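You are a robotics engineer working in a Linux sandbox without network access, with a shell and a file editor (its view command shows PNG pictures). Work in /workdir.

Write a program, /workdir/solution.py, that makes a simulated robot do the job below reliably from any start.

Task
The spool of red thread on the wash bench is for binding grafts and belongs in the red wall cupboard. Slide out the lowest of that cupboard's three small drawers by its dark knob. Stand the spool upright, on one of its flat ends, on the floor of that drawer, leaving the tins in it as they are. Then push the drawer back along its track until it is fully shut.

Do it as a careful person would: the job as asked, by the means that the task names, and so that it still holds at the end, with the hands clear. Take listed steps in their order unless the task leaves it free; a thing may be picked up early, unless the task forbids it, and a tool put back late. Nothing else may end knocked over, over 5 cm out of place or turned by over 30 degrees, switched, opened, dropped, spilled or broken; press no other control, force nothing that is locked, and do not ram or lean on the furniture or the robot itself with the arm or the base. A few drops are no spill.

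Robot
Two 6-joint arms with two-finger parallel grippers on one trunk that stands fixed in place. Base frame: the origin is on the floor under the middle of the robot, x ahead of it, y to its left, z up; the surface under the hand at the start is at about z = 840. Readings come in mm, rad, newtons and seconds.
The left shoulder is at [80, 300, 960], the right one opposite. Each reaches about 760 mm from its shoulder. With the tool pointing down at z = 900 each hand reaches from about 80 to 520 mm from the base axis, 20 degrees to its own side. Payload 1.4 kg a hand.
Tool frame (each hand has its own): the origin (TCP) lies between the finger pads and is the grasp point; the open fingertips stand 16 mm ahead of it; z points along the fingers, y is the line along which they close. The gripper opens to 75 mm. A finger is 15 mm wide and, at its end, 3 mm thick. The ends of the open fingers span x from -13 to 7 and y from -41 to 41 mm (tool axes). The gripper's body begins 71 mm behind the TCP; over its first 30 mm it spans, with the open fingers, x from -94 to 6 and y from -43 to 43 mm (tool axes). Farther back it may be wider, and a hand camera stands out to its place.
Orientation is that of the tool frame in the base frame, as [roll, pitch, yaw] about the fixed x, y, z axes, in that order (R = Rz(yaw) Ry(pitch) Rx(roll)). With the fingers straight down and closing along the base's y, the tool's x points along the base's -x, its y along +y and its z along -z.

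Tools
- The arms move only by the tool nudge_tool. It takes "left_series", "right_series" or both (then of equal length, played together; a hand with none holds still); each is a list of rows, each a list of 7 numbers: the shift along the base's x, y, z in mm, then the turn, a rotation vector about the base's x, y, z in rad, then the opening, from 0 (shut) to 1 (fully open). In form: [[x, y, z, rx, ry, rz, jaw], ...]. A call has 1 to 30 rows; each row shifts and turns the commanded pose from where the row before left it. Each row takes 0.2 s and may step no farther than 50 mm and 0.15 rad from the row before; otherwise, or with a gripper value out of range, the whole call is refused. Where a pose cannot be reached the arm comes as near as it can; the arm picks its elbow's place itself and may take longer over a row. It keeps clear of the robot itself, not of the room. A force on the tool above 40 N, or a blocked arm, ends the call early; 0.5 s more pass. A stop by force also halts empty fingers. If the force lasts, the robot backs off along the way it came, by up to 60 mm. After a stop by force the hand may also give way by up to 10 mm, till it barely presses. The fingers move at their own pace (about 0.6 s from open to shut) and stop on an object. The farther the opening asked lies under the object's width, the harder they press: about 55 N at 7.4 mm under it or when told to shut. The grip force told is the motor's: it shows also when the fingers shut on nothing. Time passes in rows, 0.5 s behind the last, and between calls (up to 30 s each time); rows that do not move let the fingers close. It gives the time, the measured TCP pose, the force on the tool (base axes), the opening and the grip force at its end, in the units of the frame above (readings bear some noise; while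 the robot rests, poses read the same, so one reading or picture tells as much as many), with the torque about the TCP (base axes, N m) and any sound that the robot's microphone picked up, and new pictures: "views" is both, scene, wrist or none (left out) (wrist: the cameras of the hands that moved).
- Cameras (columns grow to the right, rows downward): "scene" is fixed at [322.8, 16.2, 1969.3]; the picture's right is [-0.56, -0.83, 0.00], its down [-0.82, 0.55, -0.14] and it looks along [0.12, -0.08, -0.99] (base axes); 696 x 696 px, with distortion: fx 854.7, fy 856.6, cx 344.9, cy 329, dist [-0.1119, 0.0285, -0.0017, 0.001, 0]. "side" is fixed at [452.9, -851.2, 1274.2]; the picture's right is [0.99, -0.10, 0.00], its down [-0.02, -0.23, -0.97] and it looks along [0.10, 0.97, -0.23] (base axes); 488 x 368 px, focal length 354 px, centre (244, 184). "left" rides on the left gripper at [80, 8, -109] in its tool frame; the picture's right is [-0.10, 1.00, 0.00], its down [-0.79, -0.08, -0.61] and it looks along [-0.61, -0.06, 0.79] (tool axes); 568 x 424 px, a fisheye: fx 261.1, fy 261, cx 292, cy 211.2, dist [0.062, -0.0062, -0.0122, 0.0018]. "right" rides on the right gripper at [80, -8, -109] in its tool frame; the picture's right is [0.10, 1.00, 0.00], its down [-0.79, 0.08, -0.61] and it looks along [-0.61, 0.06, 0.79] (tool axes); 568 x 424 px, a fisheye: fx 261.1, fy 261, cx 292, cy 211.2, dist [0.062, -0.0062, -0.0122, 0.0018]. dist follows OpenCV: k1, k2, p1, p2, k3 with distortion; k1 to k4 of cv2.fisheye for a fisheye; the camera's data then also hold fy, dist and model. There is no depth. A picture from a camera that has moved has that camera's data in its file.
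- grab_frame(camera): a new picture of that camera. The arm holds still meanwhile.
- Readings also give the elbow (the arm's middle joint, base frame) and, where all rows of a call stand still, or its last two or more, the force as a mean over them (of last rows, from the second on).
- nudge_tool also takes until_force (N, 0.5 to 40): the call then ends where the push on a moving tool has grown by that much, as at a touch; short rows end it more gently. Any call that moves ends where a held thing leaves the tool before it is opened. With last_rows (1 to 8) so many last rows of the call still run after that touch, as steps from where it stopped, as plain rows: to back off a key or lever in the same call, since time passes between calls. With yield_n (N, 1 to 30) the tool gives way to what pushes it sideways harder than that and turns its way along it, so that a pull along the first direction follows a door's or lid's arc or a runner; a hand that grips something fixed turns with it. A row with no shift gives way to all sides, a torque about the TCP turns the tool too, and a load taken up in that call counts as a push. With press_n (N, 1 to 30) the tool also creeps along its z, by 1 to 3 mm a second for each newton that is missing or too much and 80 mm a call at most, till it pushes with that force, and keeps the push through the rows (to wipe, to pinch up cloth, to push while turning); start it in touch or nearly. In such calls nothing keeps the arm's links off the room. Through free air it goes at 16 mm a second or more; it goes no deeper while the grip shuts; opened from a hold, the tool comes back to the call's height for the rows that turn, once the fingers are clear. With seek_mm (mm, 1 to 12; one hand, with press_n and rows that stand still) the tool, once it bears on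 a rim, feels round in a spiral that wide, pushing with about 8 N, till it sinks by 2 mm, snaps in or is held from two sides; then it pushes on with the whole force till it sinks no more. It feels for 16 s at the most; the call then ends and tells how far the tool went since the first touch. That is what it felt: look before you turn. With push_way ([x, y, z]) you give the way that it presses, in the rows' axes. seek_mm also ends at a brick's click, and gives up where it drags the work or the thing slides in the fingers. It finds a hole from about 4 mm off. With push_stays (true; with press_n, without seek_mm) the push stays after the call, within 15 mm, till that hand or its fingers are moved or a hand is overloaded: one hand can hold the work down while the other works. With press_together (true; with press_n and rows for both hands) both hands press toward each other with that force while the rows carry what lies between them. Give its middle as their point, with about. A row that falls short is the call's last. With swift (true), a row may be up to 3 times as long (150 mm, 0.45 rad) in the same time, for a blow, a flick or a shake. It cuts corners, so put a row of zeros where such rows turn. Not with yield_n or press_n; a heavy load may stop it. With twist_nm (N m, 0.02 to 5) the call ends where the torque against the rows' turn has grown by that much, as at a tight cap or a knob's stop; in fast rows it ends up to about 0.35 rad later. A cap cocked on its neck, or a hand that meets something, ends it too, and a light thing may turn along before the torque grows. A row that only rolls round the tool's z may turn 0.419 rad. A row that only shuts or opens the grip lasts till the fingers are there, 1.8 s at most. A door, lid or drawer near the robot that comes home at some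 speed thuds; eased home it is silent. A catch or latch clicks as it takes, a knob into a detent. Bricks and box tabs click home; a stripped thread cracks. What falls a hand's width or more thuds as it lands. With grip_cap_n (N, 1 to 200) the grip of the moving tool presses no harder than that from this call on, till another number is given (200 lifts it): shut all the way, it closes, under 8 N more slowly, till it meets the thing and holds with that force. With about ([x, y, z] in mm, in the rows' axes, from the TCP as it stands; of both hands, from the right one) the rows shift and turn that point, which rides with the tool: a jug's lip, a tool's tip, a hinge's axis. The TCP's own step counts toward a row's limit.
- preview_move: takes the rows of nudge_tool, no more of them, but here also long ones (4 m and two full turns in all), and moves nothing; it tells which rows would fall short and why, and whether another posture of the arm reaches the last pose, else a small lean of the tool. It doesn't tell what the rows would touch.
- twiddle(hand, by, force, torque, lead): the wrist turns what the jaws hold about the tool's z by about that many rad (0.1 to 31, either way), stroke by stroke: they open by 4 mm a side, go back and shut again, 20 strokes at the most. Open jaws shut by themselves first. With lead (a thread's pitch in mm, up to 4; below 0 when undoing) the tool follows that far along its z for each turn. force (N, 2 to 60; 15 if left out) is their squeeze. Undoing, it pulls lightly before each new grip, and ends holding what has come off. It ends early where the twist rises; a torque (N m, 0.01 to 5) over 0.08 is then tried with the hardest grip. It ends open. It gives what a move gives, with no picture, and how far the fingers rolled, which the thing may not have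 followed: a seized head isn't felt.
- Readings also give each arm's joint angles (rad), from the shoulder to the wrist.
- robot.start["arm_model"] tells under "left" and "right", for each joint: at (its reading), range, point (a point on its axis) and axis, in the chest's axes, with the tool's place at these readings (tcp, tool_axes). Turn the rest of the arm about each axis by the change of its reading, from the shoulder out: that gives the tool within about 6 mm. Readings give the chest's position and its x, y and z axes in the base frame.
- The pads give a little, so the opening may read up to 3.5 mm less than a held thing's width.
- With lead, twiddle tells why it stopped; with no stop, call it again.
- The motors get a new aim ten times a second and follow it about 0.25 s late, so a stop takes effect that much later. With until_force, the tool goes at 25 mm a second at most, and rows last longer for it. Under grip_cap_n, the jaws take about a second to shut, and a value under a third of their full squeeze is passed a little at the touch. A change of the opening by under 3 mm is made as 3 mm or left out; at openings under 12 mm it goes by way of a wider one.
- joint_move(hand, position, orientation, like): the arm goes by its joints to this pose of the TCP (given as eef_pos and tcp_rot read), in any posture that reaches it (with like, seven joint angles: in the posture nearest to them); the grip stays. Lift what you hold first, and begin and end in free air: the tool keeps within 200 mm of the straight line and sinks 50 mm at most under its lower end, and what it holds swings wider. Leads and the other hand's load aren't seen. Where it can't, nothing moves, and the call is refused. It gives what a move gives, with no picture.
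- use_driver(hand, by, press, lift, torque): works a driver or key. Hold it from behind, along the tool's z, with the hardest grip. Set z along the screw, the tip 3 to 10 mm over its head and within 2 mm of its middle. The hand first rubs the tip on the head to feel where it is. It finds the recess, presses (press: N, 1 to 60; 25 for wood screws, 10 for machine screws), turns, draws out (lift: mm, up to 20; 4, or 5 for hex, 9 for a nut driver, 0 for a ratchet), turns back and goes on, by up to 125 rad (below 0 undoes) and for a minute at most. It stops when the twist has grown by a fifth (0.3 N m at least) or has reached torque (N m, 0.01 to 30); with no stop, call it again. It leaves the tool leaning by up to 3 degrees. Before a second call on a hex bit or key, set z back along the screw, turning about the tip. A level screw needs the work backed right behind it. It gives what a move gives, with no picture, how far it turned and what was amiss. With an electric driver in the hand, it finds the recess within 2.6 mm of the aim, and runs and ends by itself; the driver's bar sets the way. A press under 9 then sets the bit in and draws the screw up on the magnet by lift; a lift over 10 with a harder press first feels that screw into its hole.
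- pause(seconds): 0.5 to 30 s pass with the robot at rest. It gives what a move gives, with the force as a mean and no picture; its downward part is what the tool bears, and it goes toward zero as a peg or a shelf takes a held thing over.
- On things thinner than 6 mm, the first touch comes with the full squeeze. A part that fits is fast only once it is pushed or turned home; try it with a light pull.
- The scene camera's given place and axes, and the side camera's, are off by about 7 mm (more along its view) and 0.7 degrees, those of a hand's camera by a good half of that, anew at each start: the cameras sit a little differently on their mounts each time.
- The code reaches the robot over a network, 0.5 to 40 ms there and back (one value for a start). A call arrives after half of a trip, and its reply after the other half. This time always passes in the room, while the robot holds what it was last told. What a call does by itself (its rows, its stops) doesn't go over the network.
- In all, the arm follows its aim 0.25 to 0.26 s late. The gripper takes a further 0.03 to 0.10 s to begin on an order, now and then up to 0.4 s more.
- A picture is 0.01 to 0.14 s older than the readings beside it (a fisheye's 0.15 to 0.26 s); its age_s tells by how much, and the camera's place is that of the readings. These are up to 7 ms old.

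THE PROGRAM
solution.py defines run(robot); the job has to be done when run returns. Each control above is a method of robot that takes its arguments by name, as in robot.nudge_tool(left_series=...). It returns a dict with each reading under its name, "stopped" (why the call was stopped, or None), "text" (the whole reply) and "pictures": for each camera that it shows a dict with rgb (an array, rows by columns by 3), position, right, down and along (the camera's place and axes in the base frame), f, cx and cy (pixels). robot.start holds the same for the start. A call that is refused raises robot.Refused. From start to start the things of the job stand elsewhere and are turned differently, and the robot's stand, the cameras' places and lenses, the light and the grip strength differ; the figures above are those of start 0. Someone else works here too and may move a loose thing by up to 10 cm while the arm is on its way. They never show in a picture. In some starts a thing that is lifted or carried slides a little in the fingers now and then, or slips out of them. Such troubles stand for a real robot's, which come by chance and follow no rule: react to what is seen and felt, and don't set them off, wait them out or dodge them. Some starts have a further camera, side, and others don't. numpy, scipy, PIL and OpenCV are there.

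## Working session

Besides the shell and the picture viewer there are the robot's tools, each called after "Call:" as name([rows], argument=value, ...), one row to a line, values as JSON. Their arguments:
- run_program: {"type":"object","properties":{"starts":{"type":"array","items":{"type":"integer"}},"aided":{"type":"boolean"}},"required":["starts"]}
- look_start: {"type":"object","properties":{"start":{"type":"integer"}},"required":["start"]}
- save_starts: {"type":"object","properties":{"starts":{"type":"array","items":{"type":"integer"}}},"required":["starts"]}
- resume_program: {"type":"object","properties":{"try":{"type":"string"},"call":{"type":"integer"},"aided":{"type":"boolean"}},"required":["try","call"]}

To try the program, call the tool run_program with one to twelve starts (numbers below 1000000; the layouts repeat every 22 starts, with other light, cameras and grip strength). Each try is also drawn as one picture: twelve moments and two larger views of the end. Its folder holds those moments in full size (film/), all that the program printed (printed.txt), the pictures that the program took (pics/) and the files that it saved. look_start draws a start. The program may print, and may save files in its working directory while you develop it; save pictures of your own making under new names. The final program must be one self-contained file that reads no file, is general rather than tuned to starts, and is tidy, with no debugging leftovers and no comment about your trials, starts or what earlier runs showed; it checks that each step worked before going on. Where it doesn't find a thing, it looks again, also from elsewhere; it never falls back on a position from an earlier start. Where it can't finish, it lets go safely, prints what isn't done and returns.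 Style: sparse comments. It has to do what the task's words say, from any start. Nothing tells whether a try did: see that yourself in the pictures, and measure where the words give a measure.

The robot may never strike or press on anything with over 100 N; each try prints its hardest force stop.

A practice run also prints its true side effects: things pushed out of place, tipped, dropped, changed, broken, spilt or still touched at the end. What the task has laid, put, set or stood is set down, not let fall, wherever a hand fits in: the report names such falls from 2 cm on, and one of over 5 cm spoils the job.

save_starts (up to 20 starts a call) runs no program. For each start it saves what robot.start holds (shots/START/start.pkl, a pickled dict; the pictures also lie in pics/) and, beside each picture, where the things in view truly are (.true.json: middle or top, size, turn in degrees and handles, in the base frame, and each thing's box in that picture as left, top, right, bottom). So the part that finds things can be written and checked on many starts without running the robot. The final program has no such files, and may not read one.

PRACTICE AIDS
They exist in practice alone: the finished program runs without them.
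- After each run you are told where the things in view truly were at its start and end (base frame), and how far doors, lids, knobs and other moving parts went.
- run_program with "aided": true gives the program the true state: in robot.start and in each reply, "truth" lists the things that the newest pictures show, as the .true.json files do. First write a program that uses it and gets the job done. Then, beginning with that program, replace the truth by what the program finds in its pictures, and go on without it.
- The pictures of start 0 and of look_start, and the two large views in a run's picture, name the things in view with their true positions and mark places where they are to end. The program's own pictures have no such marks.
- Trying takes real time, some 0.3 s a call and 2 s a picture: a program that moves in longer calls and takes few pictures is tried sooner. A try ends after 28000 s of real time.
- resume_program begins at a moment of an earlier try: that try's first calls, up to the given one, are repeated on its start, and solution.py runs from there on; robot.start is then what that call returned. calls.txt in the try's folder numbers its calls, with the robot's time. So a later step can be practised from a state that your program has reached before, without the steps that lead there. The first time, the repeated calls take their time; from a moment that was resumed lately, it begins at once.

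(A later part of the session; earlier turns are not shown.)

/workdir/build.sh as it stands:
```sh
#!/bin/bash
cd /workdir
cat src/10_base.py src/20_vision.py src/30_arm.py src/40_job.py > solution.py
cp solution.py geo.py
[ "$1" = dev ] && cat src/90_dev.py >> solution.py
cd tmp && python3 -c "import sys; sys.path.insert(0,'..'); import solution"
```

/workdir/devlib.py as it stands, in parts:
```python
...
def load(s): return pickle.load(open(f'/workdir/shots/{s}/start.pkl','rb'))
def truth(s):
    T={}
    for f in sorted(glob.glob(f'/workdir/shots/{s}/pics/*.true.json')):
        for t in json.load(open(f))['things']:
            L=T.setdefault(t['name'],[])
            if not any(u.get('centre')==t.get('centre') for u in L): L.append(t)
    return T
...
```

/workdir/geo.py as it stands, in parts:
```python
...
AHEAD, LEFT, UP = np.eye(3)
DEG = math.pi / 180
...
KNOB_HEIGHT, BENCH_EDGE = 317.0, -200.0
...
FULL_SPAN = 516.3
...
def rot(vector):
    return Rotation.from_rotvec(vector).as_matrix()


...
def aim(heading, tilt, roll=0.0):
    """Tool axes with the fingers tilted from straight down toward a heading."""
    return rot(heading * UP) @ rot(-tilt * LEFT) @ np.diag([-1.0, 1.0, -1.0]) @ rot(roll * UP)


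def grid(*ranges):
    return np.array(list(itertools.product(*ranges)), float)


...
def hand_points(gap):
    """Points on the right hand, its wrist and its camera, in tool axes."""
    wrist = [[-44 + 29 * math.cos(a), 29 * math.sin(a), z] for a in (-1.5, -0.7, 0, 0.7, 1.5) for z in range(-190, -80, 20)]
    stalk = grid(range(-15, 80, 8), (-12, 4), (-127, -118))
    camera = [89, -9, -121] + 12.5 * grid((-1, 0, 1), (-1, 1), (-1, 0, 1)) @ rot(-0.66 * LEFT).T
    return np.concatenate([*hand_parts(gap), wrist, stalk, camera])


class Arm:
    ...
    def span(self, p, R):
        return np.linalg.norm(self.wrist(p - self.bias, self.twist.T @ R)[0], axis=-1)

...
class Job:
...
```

```bash
cd /workdir && cat src/90_dev.py && cat summ.py && cat t_plan.py
```

```text
# ---- development harness
import pickle as _pk, time as _time
np.set_printoptions(precision=1, suppress=True, linewidth=200)
_LOG, _FITS, _T = [], [], [0.0]
_OUT = open("dev.txt", "w") if __name__ != "solution_check" else None
def _say(*a):
    print("%.0f" % _T[0], *a, file=_OUT, flush=True)
class _Proxy:
    def __init__(s, r): s.r = r; s.start = r.start; s.Refused = r.Refused; _LOG.append(("start", {}, r.start))
    def __getattr__(s, name):
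        def f(**k):
            o = getattr(s.r, name)(**k); _LOG.append((name, k, o)); _T[0] = o.get("time_s", _T[0])
            if name == "nudge_tool":
                side = "left" if "left_series" in k else "right"
                extra = o["text"].split("\n")
                known = ("time_s", "left_", "right_", "chest", "truth", "left joints", "right joints")
                extra = [l for l in extra if not l.startswith(known)]
                _say("  #%d" % (len(_LOG) - 1), side[0], len(k[side + "_series"]), "p", o[side + "_eef_pos"], "F", o[side + "_contact_force"], "gap", o[side + "_finger_gap"], o["stopped"] or "", [e[:200] for e in extra if e.strip() not in ("done","")])
            else:
                sp = [(t["centre"], t.get("tilt")) for t in o.get("truth", []) if t["name"] == "thread spool"]
                dr = [t["now"] for t in o.get("truth", []) if t["name"] == "grafting drawer" and "now" in t]
                _say("  #%d" % (len(_LOG) - 1), name, k, sp, dr)
            return o
        return f
def _fmt(v):
    if isinstance(v, np.ndarray):
        if v.shape == (3, 3) and np.abs(v).max() < 1.01: return "R(h%.0f t%.0f r%.0f)" % (math.degrees(math.atan2(v[1, 2], v[0, 2])), math.degrees(math.acos(-v[2, 2])), math.degrees(math.atan2(v[2, 1], -v[2, 0])))
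        return str(v).replace("\n", "") if v.size < 10 else str(v.shape)
    if isinstance(v, (tuple, list)): return "(" + ", ".join(_fmt(u) for u in v) + ")"
    if isinstance(v, float): return "%.2f" % v
    return str(v) if isinstance(v, (bool, int, str, type(None), np.bool_)) else ""
def _wrap(owner, name, after=None):
    f = getattr(owner, name) if not isinstance(owner, dict) else owner[name]
    def g(*a, **k):
        r = f(*a, **k); _say(name, "->", _fmt(r) if name != "plan_descent" else "", after(a, r) if after else ""); return r
    if isinstance(owner, dict): owner[name] = g
    else: setattr(owner, name, g)
def _arm(a): return "%s bias %s twist %s mount %s" % (a.side, a.bias, np.degrees(rotvec(a.twist)), a.mount - a.given_mount)
_fo = fit_outline
def fit_outline(view, outline, sigma, reaches, guess=None):
    r = _fo(view, outline, sigma, reaches, guess)
    if len(sigma) > 3: _FITS.append((len(_LOG) - 1, len(sigma), r[1], [(view.pixels(g[1]), view.shows(view.pixels(g[1])) * g[4]) for g in outline(r[0])]))
    return r
_wrap(Cupboard, "best_fit", lambda a, r: "turn %s" % np.degrees(r[0][3:6]))
_wrap(Job, "register", lambda a, r: _arm(a[1]) + " out %.1f origin %s" % (a[0].cupboard.out, a[0].cupboard.origin))
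_wrap(Job, "spot_spool", lambda a, r: _arm(a[0].right))
_wrap(globals(), "fit_spool", lambda a, r: "lean %s" % np.degrees(r[1][:2]))
_wrap(Job, "check_hold", lambda a, r: "%s axis tilt %.1f roll %.1f" % (a[0].held[0], math.degrees(math.atan2(-a[0].held[1][0], -a[0].held[1][2])), math.degrees(a[0].held[1][1])) if a[0].held else "")
_wrap(Job, "plan_grip")
_wrap(Job, "spool_stands")
_wrap(Job, "close_in")
_wrap(Job, "put_back")
_fi = Failed.__init__
Failed.__init__ = lambda s, *a: (_say("RAISED", type(s).__name__, *a), _fi(s, *a))[1]
_wrap(Job, "choose_lane", lambda a, r: a[0].lane)
_wrap(Job, "plan_descent", lambda a, r: "t%.1f " % math.degrees(math.acos(-r[-1][1][2, 2])) + " ".join("%s r%.0f s%.0f" % ((p - a[0].cupboard.origin).round(), a[0].cupboard.clearance(p + hand_points(48) @ R.T).min(), a[0].right.posture(p, R)[2]) for p, R in r[::3]))
_wrap(Arm, "step", lambda a, r: "miss %s %s" % (a[0].p - a[1], np.degrees(rotvec(a[0].R @ a[2].T))))
_wrap(Arm, "lower", lambda a, r: "miss %s %s" % (a[0].p - a[1], np.degrees(rotvec(a[0].R @ a[2].T))))
_run = run
def run(robot):
    try:
        _run(_Proxy(robot))
    except Exception:
        import traceback; _say(traceback.format_exc()); print("CRASH", traceback.format_exc()[-300:])
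    finally:
        _pk.dump((_LOG, _FITS), open("log.pkl", "wb"))
import sys,glob,pickle,re,numpy as np
for run in sorted(glob.glob(f'runs/{sys.argv[1]}_*'),key=lambda r:int(r.split('start')[1])):
    t=open(run+'/dev.txt').read().split('\n')
    print(run,open(run+'/printed.txt').read().strip()[-150:])
    ev=[l for l in t if 'RAISED' in l or 'put_back' in l or 'heard' in l or ('-> False' in l and 'step' not in l) or '-> None right' in l or 'short' in l]
    for l in ev[:12]: print('    ',re.sub(r' F \[.*?\]','',l)[:170])
    print('    grips',[re.sub(r' +',' ',l.split('->')[1].split(']')[0].strip()) for l in t if 'plan_grip' in l])
    print('    holds',[re.sub(r' +',' ',l.split('True')[1].replace('axis tilt','').split('roll')[0]).strip() for l in t if 'check_hold -> True' in l])
    sp=[m.group(1) for l in t for m in [re.search(r'grab_frame.*?\[\((\[.*?\], \d+)\)\]',l)] if m]
    print('    spool',[s.replace('.0','') for i,s in enumerate(sp) if i==0 or s!=sp[i-1]])
    tw=[l for l in t if 'register -> True' in l]
    for side in ('left','right'):
        a=[l for l in tw if side in l]
        if a: print('    ',a[-1].split('True')[1][:130])
    lo=[l.split('miss')[1] for l in t if 'lower ->' in l]
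    print('    lower',lo)
from geo import *
from devlib import *
import time
np.set_printoptions(precision=0, suppress=True, linewidth=200)
assert np.allclose(LEVEL,aim(0,90*DEG))
class Rb: pass
for s in range(22):
    r=Rb(); r.start=load(s); T=truth(s); j=Job(r); j.lane=-95
    j.cupboard.origin=np.array(T['grafting drawer'][0]['handles'][0])-[5.5,0,0]; j.cupboard.out=158
    c=np.array(T['thread spool'][0]['centre'])
    cl=np.concatenate([np.array(t['centre'])+grid(range(-20,21,5),range(-15,16,5),(9,))@rot(t['yaw']*DEG*UP).T for t in T['soap tablet']])
    t=time.time(); bt=math.acos(-j.plan_descent()[-1][1][2,2]); R,off=j.plan_grip(c,(cl-c)[:,:2],1)
    f=lambda v:"h%.0f t%.0f r%.0f"%(math.degrees(math.atan2(v[1, 2], v[0, 2])), math.degrees(math.acos(-v[2, 2])), math.degrees(math.atan2(v[2, 1], -v[2, 0])))
    R0=aim(math.atan2(R[1,2],R[0,2]),math.acos(-R[2,2]))
    j.held=(-off[0]@R0,R0[2]); P=j.plan_descent(); print('head %.0f'%j.cupboard.clearance(c+grid((-140, -112, -84), (-28, 0, 28), (-195, -166, -137))@R.T+np.linspace(off[1],off[2],5)[:,None]).min(),end=' ')
    print(s,round(bt/DEG),f(R),off[0].round(),'slack %.0f'%j.right.posture(c+off[0],R)[2],'|'," ".join("%s %s r%.0f s%.0f" % ((p-j.cupboard.origin)[::2].round(),f(R)[3:6], j.cupboard.clearance(p+hand_points(48)@R.T).min(), j.right.posture(p, R)[2]) for p, R in P[::9]),round(time.time()-t,1))
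```

```bash
cd /workdir && ./build.sh dev && python3 summ.py 015 | grep -v "left bias\|right bias\|lower" | cut -c1-260; python3 t_plan.py | cut -c1-90
```

```text
runs/015_start8 Done: the spool stands in the lowest drawer, and the drawer is shut.
     151   #93 l 7 p [600.6, 22.0, 1153.0] gap 21.0  ['heard: thud']
    grips ['(R(h32 t58 r0), [[ 0.3 0.2 17.1', '(R(h32 t58 r0), [[ 0.3 0.2 17.1']
    holds ['[17.3 0.7 8.3] 59.6', '[17.1 0.9 8.4] 58.9', '[17.1 0.8 8.4] 59.2', '[17.1 0.4 8. ] 58.5']
    spool ['[727, -216, 862], 0', '[694, -259, 912], 1', '[474, -72, 1287], 29', '[499, -72, 1275], 28', '[540, -72, 1253], 19', '[559, -74, 1161], 0', '[717, -74, 1161], 0']
runs/015_start20 Done: the spool stands in the lowest drawer, and the drawer is shut.
     152   #95 l 7 p [601.2, 22.9, 1155.8] gap 21.0  ['heard: thud']
    grips ['(R(h0 t58 r0), [[ 0.3 0. 17.1', '(R(h0 t58 r0), [[ 0.3 0. 17.1']
    holds ['[12.7 0. 9.8] 57.6', '[12.5 -0.2 10.2] 57.9', '[12.4 -0.2 10.7] 58.9', '[12.7 -0.3 9.9] 58.3']
    spool ['[713, -324, 862], 0', '[680, -324, 915], 0', '[478, -75, 1291], 29', '[503, -73, 1279], 27', '[539, -74, 1253], 17', '[562, -75, 1161], 0', '[721, -75, 1161], 0']
runs/015_start21 Done: the spool stands in the lowest drawer, and the drawer is shut.
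     60 close_in -> False 
    grips ['(R(h0 t52 r0), [[ 1.2 0. 17.', '(R(h20 t58 r0), [[ 0.3 0.1 17.1', '(R(h0 t52 r0), [[ 1.2 0. 17.']
    holds ['[13.5 0.1 8.4] 50.3', '[13.3 0.6 8.4] 50.2', '[13.6 0.4 6.7] 47.8', '[13.1 0.6 10.1] 52.9']
    spool ['[578, -300, 862], 0', '[604, -383, 862], 0', '[567, -381, 918], 1', '[458, -115, 1292], 33', '[500, -122, 1280], 34', '[545, -121, 1250], 23', '[571, -122, 1161], 0', '[729, -122, 1161], 0']
runs/015_start101 Not done: the spool does not stand in the drawer (the spool was not found)
     78   #49 r 6 p [737.4, -300.2, 939.1] gap 0.0 stopped in row 5 (right hand): the held thing left the tool; the commanded pose is now the measured one ['heard: thud, thud'
     78 RAISED Stopped stopped in row 5 (right hand): the held thing left the tool; the commanded pose is now the measured one
     84 spool_stands -> False 
     94 RAISED Failed the spool was not found
     97 spool_stands -> False 
     107 RAISED Failed the spool was not found
     110 spool_stands -> False 
     120 RAISED Failed the spool was not found
     123 spool_stands -> False 
     133 RAISED Failed the spool was not found
     136 spool_stands -> False 
     146 RAISED Failed the spool was not found
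    grips ['(R(h-12 t60 r10), [[ -3.7 -0.5 21.4', '(R(h-8 t60 r10), [[ -3.6 -0.7 21.4']
    holds []
    spool ['[779, -279, 862], 0', '[773, 64, 15], 90']
runs/015_start202 Done: the spool stands in the lowest drawer, and the drawer is shut.
     156   #101 l 7 p [581.7, 18.0, 1175.9] gap 21.1  ['heard: thud']
    grips ['(R(h8 t58 r0), [[ 0.3 0. 17.1', '(R(h8 t58 r0), [[ 0.3 0. 17.1']
    holds ['[13.3 -0.1 7.3] 58.4', '[13.3 0.2 7.8] 58.5', '[13. 0.1 8.1] 58.6', '[13.5 0.2 8. ] 57.9']
    spool ['[679, -305, 862], 0', '[644, -310, 914], 0', '[460, -78, 1290], 28', '[500, -72, 1278], 27', '[535, -73, 1257], 19', '[560, -74, 1161], 0', '[718, -74, 1161], 0']
runs/015_start303 Not done: the spool does not stand in the drawer (there is no room to grip the spool)
     58 close_in -> False 
     71 RAISED Failed there is no room to grip the spool
     81 RAISED Failed there is no room to grip the spool
     93 RAISED Failed there is no room to grip the spool
     102 RAISED Failed there is no room to grip the spool
     110 RAISED Failed there is no room to grip the spool
     122 RAISED Failed there is no room to grip the spool
     132 RAISED Failed there is no room to grip the spool
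     136 RAISED Failed the spool does not stand in the drawer (there is no room to grip the spool)
    grips ['(R(h-16 t58 r10), [[ -0.1 -1.2 17.', '(R(h24 t64 r-10), [[ -7.6 -2. 25.3', '(R(h24 t64 r-10), [[ -7.6 -2. 25.3', '(R(h24 t64 r-10), [[ -7.6 -2. 25.3']
    holds []
    spool ['[750, -241, 862], 0', '[808, -266, 862], 0']
runs/015_start404 Done: the spool stands in the lowest drawer, and the drawer is shut.
    grips ['(R(h28 t58 r0), [[ 0.3 0.1 17.1', '(R(h28 t58 r0), [[ 0.3 0.1 17.1']
    holds ['[13.1 -0.2 6.6] 57.7', '[13.2 -0.2 7. ] 58.4', '[13.1 -0. 7. ] 58.6', '[13.2 -0.2 6.7] 58.1']
    spool ['[727, -216, 862], 0', '[695, -261, 914], 0', '[470, -68, 1291], 29', '[499, -72, 1281], 27', '[536, -74, 1256], 18', '[556, -75, 1161], 0', '[714, -75, 1161], 0']
runs/015_start505 Done: the spool stands in the lowest drawer, and the drawer is shut.
    grips ['(R(h0 t52 r0), [[ 1.2 0. 17.', '(R(h0 t52 r0), [[ 1.2 0. 17.']
    holds ['[17.7 -0.3 7.5] 52.0', '[17.6 -0.1 7.7] 52.0', '[17.6 -0.2 7.6] 51.7', '[17.5 -0.2 7.4] 51.7']
    spool ['[578, -300, 862], 0', '[541, -331, 917], 1', '[456, -118, 1287], 32', '[500, -123, 1271], 32', '[540, -124, 1254], 23', '[577, -123, 1161], 0', '[735, -123, 1161], 0']
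runs/015_start606 Done: the spool stands in the lowest drawer, and the drawer is shut.
     147   #93 l 7 p [584.3, 20.5, 1169.1] gap 21.2  ['heard: thud']
    grips ['(R(h0 t52 r0), [[ 1.2 0. 17.', '(R(h0 t52 r0), [[ 1.2 0. 17.']
    holds ['[20.2 -0.6 4.9] 51.7', '[20.1 -0.5 4.8] 50.9', '[20. -0.4 4.7] 51.0', '[20.2 -0.5 4.8] 51.1']
    spool ['[602, -219, 862], 0', '[560, -243, 915], 1', '[459, -74, 1284], 34', '[498, -74, 1269], 33', '[539, -74, 1256], 26', '[562, -73, 1161], 0', '[720, -73, 1161], 0']
runs/015_start707 Done: the spool stands in the lowest drawer, and the drawer is shut.
     148   #91 l 7 p [588.1, 21.8, 1166.0] gap 21.3  ['heard: thud']
    grips ['(R(h4 t52 r0), [[ 1.2 0.1 17.', '(R(h4 t52 r0), [[ 1.2 0.1 17.']
    holds ['[17.6 -0.3 8.4] 53.6', '[17.6 -0.2 8.2] 52.8', '[17.5 -0. 7.8] 52.1', '[17.7 -0.2 8. ] 52.5']
    spool ['[590, -206, 862], 0', '[553, -235, 918], 0', '[462, -69, 1286], 34', '[500, -72, 1272], 33', '[542, -73, 1257], 26', '[560, -74, 1161], 0', '[719, -74, 1161], 0']
runs/015_start808 Done: the spool stands in the lowest drawer, and the drawer is shut.
    grips ['(R(h0 t58 r0), [[ 0.3 0. 17.1', '(R(h0 t58 r0), [[ 0.3 0. 17.1']
    holds ['[16.6 -0.5 8.4] 59.3', '[16.3 -0.4 8.6] 59.2', '[16.3 -0.2 8.5] 59.2', '[16.4 -0.2 8.2] 58.2']
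    spool ['[518, -217, 862], 0', '[482, -242, 918], 0', '[462, -73, 1289], 28', '[502, -72, 1274], 26', '[539, -72, 1258], 18', '[566, -73, 1161], 0', '[724, -73, 1161], 0']
runs/015_start909 Done: the spool stands in the lowest drawer, and the drawer is shut.
    grips ['(R(h0 t58 r0), [[ 0.3 0. 17.1', '(R(h0 t58 r0), [[ 0.3 0. 17.1']
    holds ['[14.8 -0.3 8.3] 58.2', '[14.3 -0.4 8.9] 58.6', '[14.4 -0.2 8.6] 58.2', '[14.5 -0.1 8.3] 58.1']
    spool ['[682, -296, 862], 0', '[647, -298, 914], 0', '[485, -66, 1291], 30', '[499, -73, 1280], 28', '[523, -77, 1250], 15', '[549, -82, 1161], 0', '[707, -82, 1161], 0']
head 71 0 58 h0 t52 r0 [ 1.  0. 17.] slack 124 | [-64. 113.] t72 r56 s7 [-37.  23.] t59 r9
head 127 1 64 h4 t58 r0 [ 0.  0. 17.] slack 109 | [-54. 113.] t78 r41 s7 [-31.  23.] t64 r
head 136 2 64 h20 t58 r0 [ 0.  0. 17.] slack 111 | [-54. 113.] t78 r41 s7 [-31.  23.] t64 
head 47 3 64 h8 t52 r0 [ 1.  0. 17.] slack 145 | [-56. 114.] t78 r42 s7 [-32.  24.] t64 r8
head 128 4 64 h12 t58 r0 [ 0.  0. 17.] slack 85 | [-54. 113.] t78 r40 s7 [-31.  23.] t64 r
head 90 5 64 h0 t52 r0 [ 1.  0. 17.] slack 113 | [-55. 114.] t78 r42 s7 [-32.  24.] t64 r8
head 57 6 64 h-20 t58 r0 [ 0. -0. 17.] slack 61 | [-54. 113.] t78 r41 s7 [-31.  23.] t64 r
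head 108 7 64 h0 t58 r0 [ 0.  0. 17.] slack 86 | [-54. 113.] t78 r41 s7 [-31.  23.] t64 r8
head 54 8 64 h28 t58 r0 [ 0.  0. 17.] slack 26 | [-54. 113.] t78 r41 s7 [-31.  23.] t64 r8
head 73 9 64 h0 t58 r0 [ 0.  0. 17.] slack 131 | [-54. 113.] t78 r41 s7 [-31.  23.] t64 r8
head 96 10 67 h0 t58 r0 [ 0.  0. 17.] slack 130 | [-48. 113.] t81 r30 s8 [-30.  23.] t68 r
head 49 11 67 h8 t58 r0 [ 0.  0. 17.] slack 122 | [-47. 113.] t81 r30 s8 [-29.  23.] t68 r
head 52 12 64 h0 t52 r0 [ 1.  0. 17.] slack 134 | [-55. 114.] t78 r42 s7 [-32.  24.] t64 r
head 34 13 58 h-12 t62 r10 [-7.  0. 26.] slack 7 | [-73. 120.] t73 r65 s7 [-43.  30.] t60 
head 67 14 64 h-12 t58 r0 [ 0. -0. 17.] slack 122 | [-54. 113.] t78 r40 s7 [-31.  23.] t64
head 119 15 64 h20 t58 r0 [ 0.  0. 17.] slack 90 | [-54. 113.] t78 r41 s7 [-31.  23.] t64 
head 46 16 64 h0 t58 r0 [ 0.  0. 17.] slack 81 | [-54. 113.] t78 r41 s7 [-31.  23.] t64 r8
head 49 17 72 h-16 t58 r10 [-0. -1. 17.] slack 10 | [-44. 114.] t86 r21 s8 [-28.  24.] t72
head 55 18 67 h-12 t58 r0 [ 0. -0. 17.] slack 106 | [-47. 113.] t81 r30 s8 [-29.  23.] t68
head 46 19 72 h-20 t60 r10 [-4.  0. 21.] slack 6 | [-45. 117.] t86 r21 s8 [-28.  27.] t72 
head 136 20 64 h0 t58 r0 [ 0.  0. 17.] slack 55 | [-54. 113.] t78 r40 s7 [-31.  23.] t64 r
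head 76 21 58 h0 t52 r0 [ 1.  0. 17.] slack 141 | [-68. 113.] t72 r60 s7 [-40.  23.] t58 r
```

```bash
cd /workdir && cat devlib.py show.py && python3 - <<'E'
from devlib import *
for s in range(22):
    T=truth(s); K=np.array(T['grafting drawer'][0]['handles'][0])
    print(s,K[:2].round(),'spool',np.round(T['thread spool'][0]['centre'][:2]),'soap',[np.round(t['centre'][:2]).tolist() for t in T['soap tablet']])
print({k:[(np.round(t.get('centre',t.get('top'))).tolist(),t.get('size')) for t in v] for k,v in truth(0).items()})
E
grep -n "grab_frame" runs/015_start303/dev.txt | head -20
```

```text
import pickle,json,glob,cv2,numpy as np
def load(s): return pickle.load(open(f'/workdir/shots/{s}/start.pkl','rb'))
def truth(s):
    T={}
    for f in sorted(glob.glob(f'/workdir/shots/{s}/pics/*.true.json')):
        for t in json.load(open(f))['things']:
            L=T.setdefault(t['name'],[])
            if not any(u.get('centre')==t.get('centre') for u in L): L.append(t)
    return T
def crop(rgb,box,k,gamma=0.6,grid=0):
    x0,y0,x1,y1=box
    im=(255*(rgb[y0:y1,x0:x1,::-1]/255.)**gamma).astype(np.uint8)
    im=cv2.resize(im,None,fx=k,fy=k,interpolation=cv2.INTER_CUBIC)
    if grid:
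        for x in range((x0//grid+1)*grid,x1,grid):
            X=int((x-x0+.5)*k); cv2.line(im,(X,0),(X,8),(0,255,255),1); cv2.putText(im,str(x),(X-12,20),0,.4,(0,255,255),1)
        for y in range((y0//grid+1)*grid,y1,grid):
            Y=int((y-y0+.5)*k); cv2.line(im,(0,Y),(8,Y),(0,255,255),1); cv2.putText(im,str(y),(10,Y+4),0,.4,(0,255,255),1)
    return im
def tile(ims,n):
    h=max(i.shape[0] for i in ims); w=max(i.shape[1] for i in ims)
    ims=[cv2.copyMakeBorder(i,0,h-i.shape[0],0,w-i.shape[1],cv2.BORDER_CONSTANT) for i in ims]
    while len(ims)%n: ims.append(np.zeros((h,w,3),np.uint8))
    return np.vstack([np.hstack(ims[i:i+n]) for i in range(0,len(ims),n)])
def overlay(G,view,outline,x,box=None,k=2,gamma=0.6):
    rgb=np.clip(view.rgb,0,255).astype(np.uint8)
    P=[view.pixels(g[1]) for g in outline(x)]
    if box is None: box=(0,0,rgb.shape[1],rgb.shape[0])
    if box=='auto':
        A=np.concatenate(P); lo=np.maximum(A.min(0)-25,0).astype(int); hi=np.minimum(A.max(0)+25,view.size).astype(int); box=(*lo,*hi)
    im=crop(rgb,box,k,gamma)
    for g,p in zip(outline(x),P):
        ok=view.shows(p)*g[4]
        for (u,v),o in zip(p,ok): cv2.circle(im,(int((u-box[0]+.5)*k),int((v-box[1]+.5)*k)),1 if k<4 else 2,(0,255,0) if o else (255,128,0),-1)
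    return im
def spy(G):
    f=G.fit_outline; last=[]
    def g(view,outline,*a,**k):
        r=f(view,outline,*a,**k); last.append((view,outline,r[0])); return r
    G.fit_outline=g; return last
class End(Exception): pass
class Replay:
    Refused=ValueError
    def __init__(s,run,stop=None):
        s.L,s.F=pickle.load(open(glob.glob(f'/workdir/runs/{run}')[0]+'/log.pkl','rb')); s.start=s.L[0][2]; s.i=0; s.stop=stop or len(s.L)-1
    def __getattr__(s,name):
        def f(**k):
            s.i+=1
            if s.i>s.stop or s.L[s.i][0]!=name: raise End((s.i,name))
            return s.L[s.i][2]
        return f
import sys,pickle,glob
from devlib import *
run=glob.glob(f'runs/{sys.argv[1]}*')[0]
L,F=pickle.load(open(run+'/log.pkl','rb'))
ims=[]
for a in sys.argv[2:]:
    i=int(a); o=L[i][2]; pic=list(o['pictures'].values())[0]; rgb=pic['rgb']
    if rgb.shape[0]>600: k=600/696
    else: k=1.1
    im=crop(rgb,(0,0,rgb.shape[1],rgb.shape[0]),k,.65)
    for n in (6,7):
        fs=[f for f in F if f[0]==i and f[1]==n]
        if not fs: continue
        f=max(fs,key=lambda f:f[2][:,0].sum()) if n==7 else fs[-1]
        for P,ok in f[3]:
            for (u,v),o in zip(P,ok*np.ones(len(P))): cv2.circle(im,(int((u+.5)*k),int((v+.5)*k)),1,(0,255,0) if o else (255,128,0),-1)
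    cv2.putText(im,a,(5,20),0,.7,(0,255,255),2); ims.append(im)
cv2.imwrite('tmp/a.png',tile(ims,min(3,len(ims))))
0 [598. -30.] spool [ 549. -297.] soap [[393.0, -300.0], [393.0, -355.0], [323.0, -300.0], [323.0, -355.0]]
1 [598.  20.] spool [ 658. -311.] soap [[390.0, -317.0], [460.0, -317.0], [390.0, -372.0], [460.0, -372.0]]
2 [598.  20.] spool [ 645. -303.] soap [[435.0, -305.0], [435.0, -250.0], [505.0, -305.0], [505.0, -250.0]]
3 [598.  20.] spool [ 590. -206.] soap [[390.0, -274.0], [460.0, -274.0], [390.0, -219.0], [460.0, -219.0]]
4 [598.  20.] spool [ 679. -305.] soap [[420.0, -305.0], [420.0, -250.0], [490.0, -305.0], [490.0, -250.0]]
5 [598.  20.] spool [ 536. -266.] soap [[424.0, -305.0], [354.0, -305.0], [424.0, -250.0], [354.0, -250.0]]
6 [598.  20.] spool [ 476. -237.] soap [[409.0, -305.0], [409.0, -250.0], [339.0, -305.0], [339.0, -250.0]]
7 [598.  20.] spool [ 682. -296.] soap [[390.0, -331.0], [460.0, -331.0], [390.0, -386.0], [460.0, -386.0]]
8 [598.  20.] spool [ 727. -216.] soap [[483.0, -305.0], [483.0, -250.0], [553.0, -305.0], [553.0, -250.0]]
9 [598.  20.] spool [ 625. -248.] soap [[425.0, -305.0], [355.0, -305.0], [425.0, -250.0], [355.0, -250.0]]
10 [648. -30.] spool [ 637. -320.] soap [[440.0, -414.0], [510.0, -414.0], [440.0, -469.0], [510.0, -469.0]]
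11 [648. -30.] spool [ 584. -263.] soap [[440.0, -363.0], [440.0, -418.0], [510.0, -363.0]]
12 [598.  20.] spool [ 602. -219.] soap [[443.0, -305.0], [443.0, -250.0], [513.0, -305.0], [513.0, -250.0]]
13 [598. -30.] spool [ 779. -279.] soap [[545.0, -300.0], [545.0, -355.0], [615.0, -300.0], [615.0, -355.0]]
14 [598.  20.] spool [ 617. -254.] soap [[390.0, -294.0], [390.0, -349.0], [460.0, -294.0], [460.0, -349.0]]
15 [598.  20.] spool [ 668. -288.] soap [[427.0, -305.0], [427.0, -250.0], [497.0, -305.0], [497.0, -250.0]]
16 [598.  20.] spool [ 518. -217.] soap [[390.0, -282.0], [390.0, -337.0], [460.0, -282.0], [460.0, -337.0]]
17 [648.  20.] spool [ 750. -241.] soap [[583.0, -305.0], [583.0, -250.0], [653.0, -305.0], [653.0, -250.0]]
18 [648. -30.] spool [ 657. -292.] soap [[440.0, -334.0], [440.0, -389.0], [510.0, -334.0], [510.0, -389.0]]
19 [648.  20.] spool [ 760. -250.] soap [[606.0, -305.0], [606.0, -250.0], [676.0, -305.0], [676.0, -250.0]]
20 [598.  20.] spool [ 713. -324.] soap [[390.0, -353.0], [460.0, -353.0], [390.0, -408.0], [460.0, -408.0]]
21 [598. -30.] spool [ 578. -300.] soap [[445.0, -300.0], [445.0, -355.0], [515.0, -300.0], [515.0, -355.0]]
{'grafting drawer': [([692.0, -30.0, 1158.0], None)], 'thread spool': [([549.0, -297.0, 862.0], [32.0, 30.0, 44.0])], 'soap tablet': [([393.0, -300.0, 849.0], [40.0, 30.0, 18.0]), ([393.0, -355.0, 849.0], [40.0, 30.0, 18.0]), ([323.0, -300.0, 849.0], [40.0, 30.0, 18.0]), ([323.0, -355.0, 849.0], [40.0, 30.0, 18.0])], 'well pump switch': [([476.0, 325.0, 752.0], None)], 'priming cock': [([515.0, 432.0, 830.0], None)], 'peg drawer': [([523.0, -456.0, 702.0], None)], 'dish cloth': [([440.0, -616.0, 841.0], None)], 'pot of basil': [([710.0, -521.0, 965.0], [160.0, 160.0, 250.0])], 'suction valve': [([335.0, 600.0, 580.0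], None)]}
3:10   #3 grab_frame {'camera': 'scene'} [([750.0, -241.0, 862.0], 0)] [0.0]
6:14   #5 grab_frame {'camera': 'left'} [([750.0, -241.0, 862.0], 0)] [0.0]
13:17   #8 grab_frame {'camera': 'left'} [([750.0, -241.0, 862.0], 0)] [0.0]
18:19   #10 grab_frame {'camera': 'left'} [([750.0, -241.0, 862.0], 0)] [0.0]
37:48   #25 grab_frame {'camera': 'left'} [([750.0, -241.0, 862.0], 0)] [158.4]
41:50   #27 grab_frame {'camera': 'scene'} [([750.0, -241.0, 862.0], 0)] [158.4]
45:52   #29 grab_frame {'camera': 'right'} [([750.0, -241.0, 862.0], 0)] [158.4]
47:55   #31 grab_frame {'camera': 'right'} [([750.0, -241.0, 862.0], 0)] [158.4]
53:58   #33 grab_frame {'camera': 'right'} [([808.0, -266.0, 862.0], 0)] [158.4]
60:64   #36 grab_frame {'camera': 'right'} [([808.0, -266.0, 862.0], 0)] [158.4]
62:67   #38 grab_frame {'camera': 'right'} [([808.0, -266.0, 862.0], 0)] [158.4]
68:71   #40 grab_frame {'camera': 'right'} [([808.0, -266.0, 862.0], 0)] [158.4]
76:78   #43 grab_frame {'camera': 'right'} [([808.0, -266.0, 862.0], 0)] [158.4]
78:81   #45 grab_frame {'camera': 'right'} [([808.0, -266.0, 862.0], 0)] [158.4]
85:86   #48 grab_frame {'camera': 'right'} [([808.0, -266.0, 862.0], 0)] [158.4]
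87:89   #50 grab_frame {'camera': 'right'} [([808.0, -266.0, 862.0], 0)] [158.4]
93:93   #52 grab_frame {'camera': 'right'} [([808.0, -266.0, 862.0], 0)] [158.4]
101:99   #55 grab_frame {'camera': 'right'} [([808.0, -266.0, 862.0], 0)] [158.4]
103:102   #57 grab_frame {'camera': 'right'} [([808.0, -266.0, 862.0], 0)] [158.4]
110:107   #60 grab_frame {'camera': 'right'} [([808.0, -266.0, 862.0], 0)] [158.4]
```

```bash
cd /workdir && python3 show.py 015_start303 27 29 31 33 38 40
```

```text
(no output)
```

View /workdir/tmp/a.png

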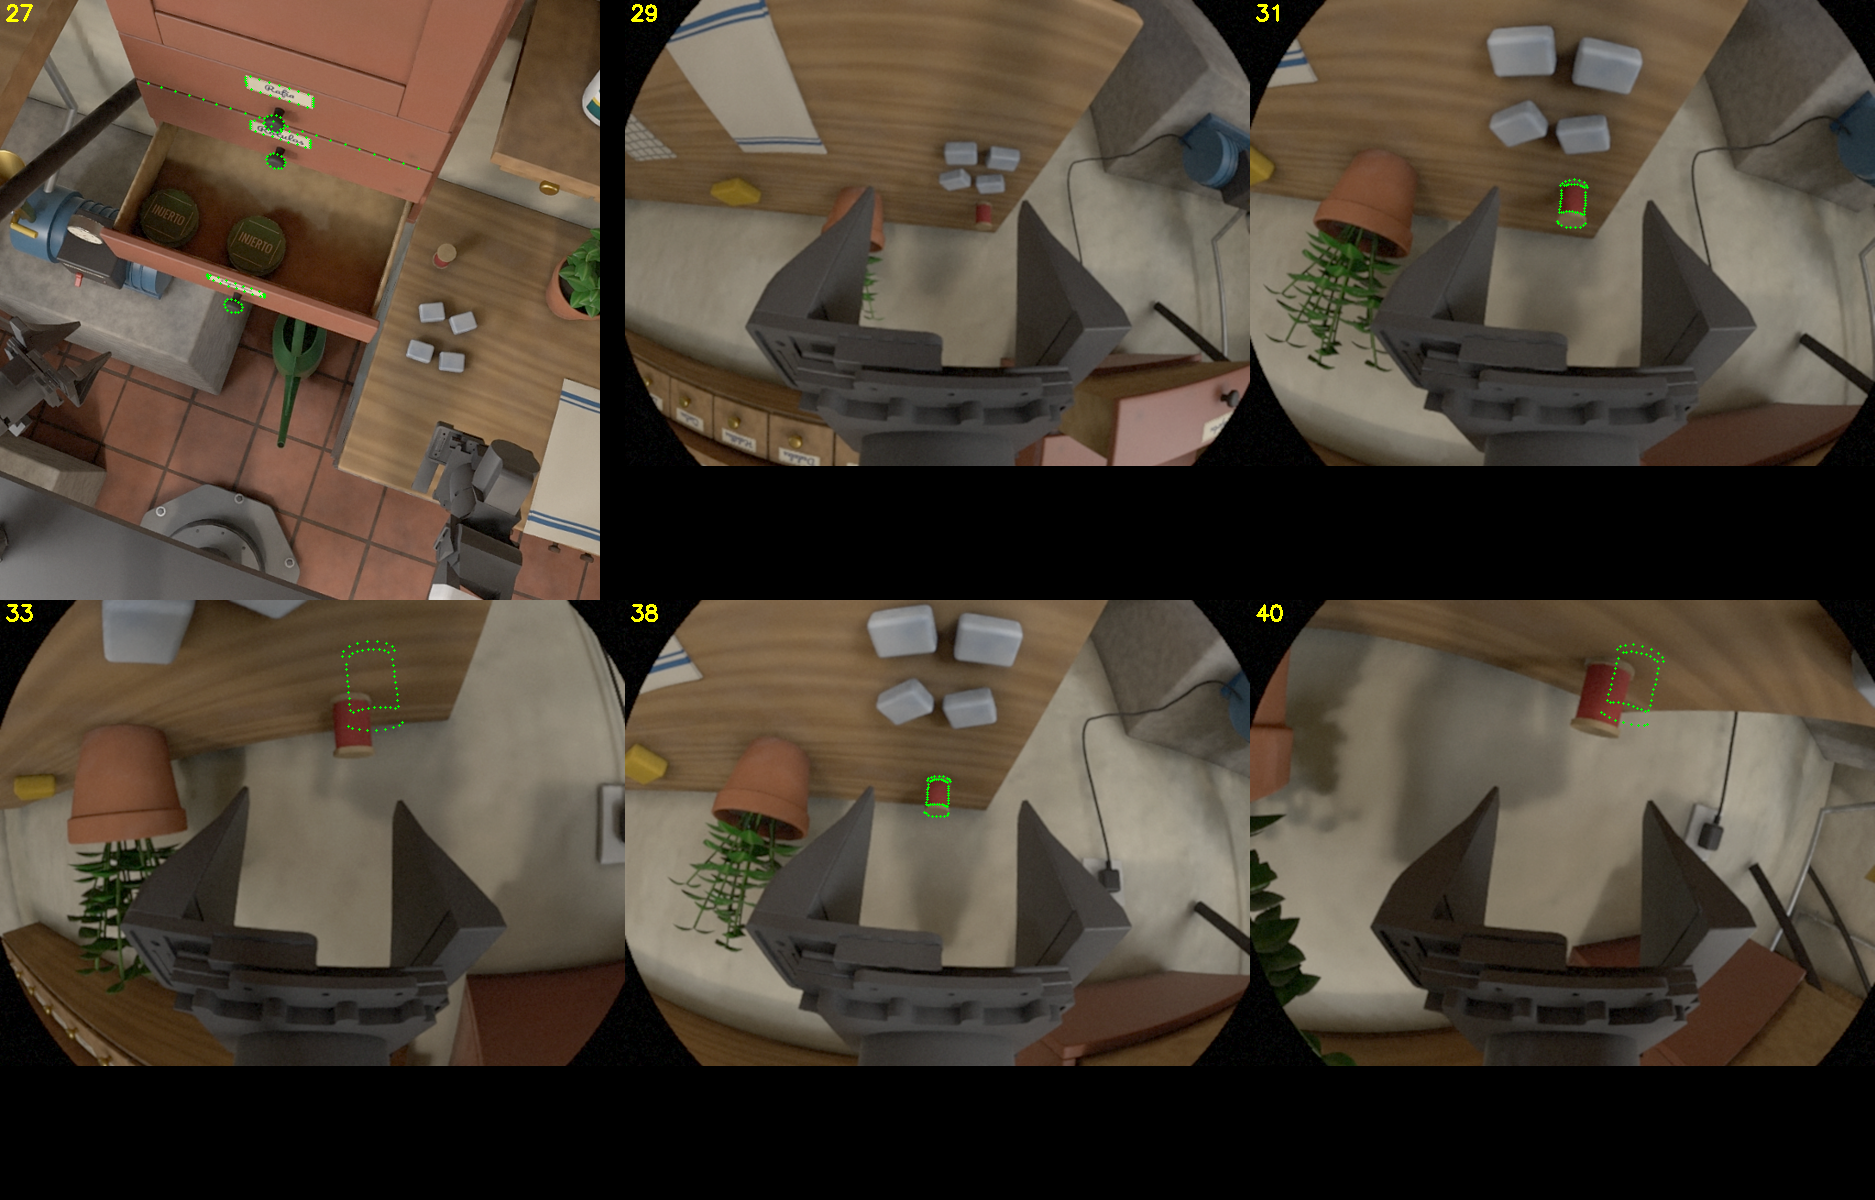

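```bash
cd /workdir && cat > t_far.py <<'E'
from geo import *
from devlib import *
np.set_printoptions(precision=0, suppress=True, linewidth=200)
class Rb: pass
hand=hand_points(75)
for s,c in ((13,None),(17,None),(19,None),(17,(808,-266,862)),(13,(800,-300,862))):
    r=Rb(); r.start=load(s); T=truth(s); j=Job(r); arm=j.right
    j.cupboard.origin=np.array(T['grafting drawer'][0]['handles'][0])-[5.5,0,0]; j.cupboard.out=158
    c=np.array(c or T['thread spool'][0]['centre'],float)
    cl=np.concatenate([np.array(t['centre'])+grid(range(-20,21,5),range(-15,16,5),(9,))@rot(t['yaw']*DEG*UP).T for t in T['soap tablet']])
    tree=cKDTree(cl[:,:2])
    print(s,c)
    for roll in (0,5,10):
      for bite,z in ((13,4),(10.6,8),(8.2,12),(6,12),(6,15),(4,15),(4,18)):
        best=[]
        for h in range(-40,41,2):
          for t in np.arange(44,76,1):
           for rr in {roll,-roll}:
            R=aim(h*DEG,t*DEG,rr*DEG); p=c+(22-bite)*UP-R@[7,0,z]
            pts=p+hand@R.T; H=pts[:,2]-j.bench
            room=min(np.maximum(H,pts[:,1]-j.cupboard.origin[1]-BENCH_EDGE-15).min(),np.maximum(H-18,tree.query(pts[:,:2])[0]-6).min())
            if room>5: best.append((round(FULL_SPAN-arm.span(p,R)),h,int(t),rr,round(room)))
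        print('   roll',roll,'bite',bite,'z',z,max(best))
E
python3 t_far.py
```

```text
13 [ 779. -279.  862.]
   roll 0 bite 13 z 4 (-6, -14, 61, 0, 6)
   roll 0 bite 10.6 z 8 (0, -14, 62, 0, 7)
   roll 0 bite 8.2 z 12 (9, -14, 64, 0, 6)
   roll 0 bite 6 z 12 (9, -14, 64, 0, 8)
   roll 0 bite 6 z 15 (14, -14, 65, 0, 6)
   roll 0 bite 4 z 15 (17, -14, 66, 0, 5)
   roll 0 bite 4 z 18 (19, -14, 66, 0, 6)
   roll 5 bite 13 z 4 (-5, -10, 60, 5, 6)
   roll 5 bite 10.6 z 8 (3, -12, 62, 5, 6)
   roll 5 bite 8.2 z 12 (9, -12, 63, 5, 7)
   roll 5 bite 6 z 12 (12, -12, 64, 5, 6)
   roll 5 bite 6 z 15 (14, -12, 64, 5, 8)
   roll 5 bite 4 z 15 (17, -12, 65, 5, 7)
   roll 5 bite 4 z 18 (23, -12, 66, 5, 5)
   roll 10 bite 13 z 4 (2, -36, 74, 10, 5)
   roll 10 bite 10.6 z 8 (7, -36, 75, 10, 7)
   roll 10 bite 8.2 z 12 (13, -8, 63, 10, 6)
   roll 10 bite 6 z 12 (15, -8, 64, 10, 6)
   roll 10 bite 6 z 15 (18, -8, 64, 10, 6)
   roll 10 bite 4 z 15 (21, -8, 65, 10, 6)
   roll 10 bite 4 z 18 (23, -8, 65, 10, 7)
17 [ 750. -241.  862.]
   roll 0 bite 13 z 4 (13, -18, 61, 0, 6)
   roll 0 bite 10.6 z 8 (19, -18, 62, 0, 7)
   roll 0 bite 8.2 z 12 (27, -18, 64, 0, 6)
   roll 0 bite 6 z 12 (30, -18, 65, 0, 5)
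   roll 0 bite 6 z 15 (35, -16, 65, 0, 5)
   roll 0 bite 4 z 15 (38, -16, 66, 0, 5)
   roll 0 bite 4 z 18 (37, -18, 66, 0, 7)
   roll 5 bite 13 z 4 (16, -14, 60, 5, 6)
   roll 5 bite 10.6 z 8 (25, -14, 62, 5, 6)
   roll 5 bite 8.2 z 12 (31, -14, 63, 5, 7)
   roll 5 bite 6 z 12 (34, -14, 64, 5, 7)
   roll 5 bite 6 z 15 (36, -14, 64, 5, 7)
   roll 5 bite 4 z 15 (39, -14, 65, 5, 7)
   roll 5 bite 4 z 18 (44, -14, 66, 5, 5)
   roll 10 bite 13 z 4 (20, -12, 60, 10, 7)
   roll 10 bite 10.6 z 8 (29, -12, 62, 10, 5)
   roll 10 bite 8.2 z 12 (35, -12, 63, 10, 7)
   roll 10 bite 6 z 12 (38, -12, 64, 10, 6)
   roll 10 bite 6 z 15 (40, -12, 64, 10, 7)
   roll 10 bite 4 z 15 (43, -12, 65, 10, 6)
   roll 10 bite 4 z 18 (45, -12, 65, 10, 7)
19 [ 760. -250.  862.]
   roll 0 bite 13 z 4 (0, -22, 61, 0, 6)
   roll 0 bite 10.6 z 8 (8, -22, 63, 0, 5)
   roll 0 bite 8.2 z 12 (14, -22, 64, 0, 6)
   roll 0 bite 6 z 12 (16, 8, 59, 0, 5)
   roll 0 bite 6 z 15 (18, 8, 59, 0, 7)
   roll 0 bite 4 z 15 (22, 6, 60, 0, 6)
   roll 0 bite 4 z 18 (24, 8, 60, 0, 7)
   roll 5 bite 13 z 4 (5, -20, 61, 5, 5)
   roll 5 bite 10.6 z 8 (10, -20, 62, 5, 7)
   roll 5 bite 8.2 z 12 (19, -20, 64, 5, 5)
   roll 5 bite 6 z 12 (19, -20, 64, 5, 7)
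   roll 5 bite 6 z 15 (26, -18, 65, 5, 5)
   roll 5 bite 4 z 15 (26, -18, 65, 5, 5)
   roll 5 bite 4 z 18 (31, -18, 66, 5, 6)
   roll 10 bite 13 z 4 (7, 28, 61, -10, 6)
   roll 10 bite 10.6 z 8 (17, -16, 62, 10, 5)
   roll 10 bite 8.2 z 12 (23, -16, 63, 10, 6)
   roll 10 bite 6 z 12 (26, -16, 64, 10, 6)
   roll 10 bite 6 z 15 (28, -16, 64, 10, 7)
   roll 10 bite 4 z 15 (31, -16, 65, 10, 7)
   roll 10 bite 4 z 18 (36, -16, 66, 10, 5)
17 [ 808. -266.  862.]
   roll 0 bite 13 z 4 (-45, 28, 61, 0, 6)
   roll 0 bite 10.6 z 8 (-40, 28, 62, 0, 7)
   roll 0 bite 8.2 z 12 (-32, 28, 64, 0, 6)
   roll 0 bite 6 z 12 (-29, 28, 65, 0, 5)
   roll 0 bite 6 z 15 (-27, 28, 65, 0, 6)
   roll 0 bite 4 z 15 (-24, 28, 66, 0, 5)
   roll 0 bite 4 z 18 (-22, 28, 66, 0, 7)
   roll 5 bite 13 z 4 (-41, 26, 61, -5, 6)
   roll 5 bite 10.6 z 8 (-35, 26, 62, -5, 7)
   roll 5 bite 8.2 z 12 (-26, 26, 64, -5, 6)
   roll 5 bite 6 z 12 (-24, 26, 65, -5, 5)
   roll 5 bite 6 z 15 (-22, 26, 65, -5, 6)
   roll 5 bite 4 z 15 (-19, 26, 66, -5, 5)
   roll 5 bite 4 z 18 (-17, 26, 66, -5, 7)
   roll 10 bite 13 z 4 (-34, 22, 61, -10, 6)
   roll 10 bite 10.6 z 8 (-26, 22, 63, -10, 5)
   roll 10 bite 8.2 z 12 (-20, 22, 64, -10, 5)
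   roll 10 bite 6 z 12 (-17, 22, 65, -10, 5)
   roll 10 bite 6 z 15 (-15, 22, 65, -10, 5)
   roll 10 bite 4 z 15 (-12, 22, 66, -10, 5)
   roll 10 bite 4 z 18 (-10, 22, 66, -10, 5)
13 [ 800. -300.  862.]
   roll 0 bite 13 z 4 (-22, 10, 61, 0, 6)
   roll 0 bite 10.6 z 8 (-19, -14, 62, 0, 5)
   roll 0 bite 8.2 z 12 (-12, -16, 64, 0, 6)
   roll 0 bite 6 z 12 (-12, -16, 64, 0, 6)
   roll 0 bite 6 z 15 (-9, -18, 65, 0, 6)
   roll 0 bite 4 z 15 (-6, -18, 66, 0, 5)
   roll 0 bite 4 z 18 (-3, -18, 66, 0, 6)
   roll 5 bite 13 z 4 (-21, 8, 61, -5, 6)
   roll 5 bite 10.6 z 8 (-16, -12, 62, 5, 6)
   roll 5 bite 8.2 z 12 (-12, -14, 63, 5, 7)
   roll 5 bite 6 z 12 (-9, -14, 64, 5, 6)
   roll 5 bite 6 z 15 (-8, -16, 64, 5, 8)
   roll 5 bite 4 z 15 (-4, -14, 65, 5, 5)
   roll 5 bite 4 z 18 (0, -16, 66, 5, 5)
   roll 10 bite 13 z 4 (-19, 6, 61, -10, 5)
   roll 10 bite 10.6 z 8 (-14, -10, 62, 10, 5)
   roll 10 bite 8.2 z 12 (-9, -12, 63, 10, 6)
   roll 10 bite 6 z 12 (-6, -12, 64, 10, 6)
   roll 10 bite 6 z 15 (-4, -12, 64, 10, 6)
   roll 10 bite 4 z 15 (-1, -12, 65, 10, 6)
   roll 10 bite 4 z 18 (0, -14, 65, 10, 7)
```

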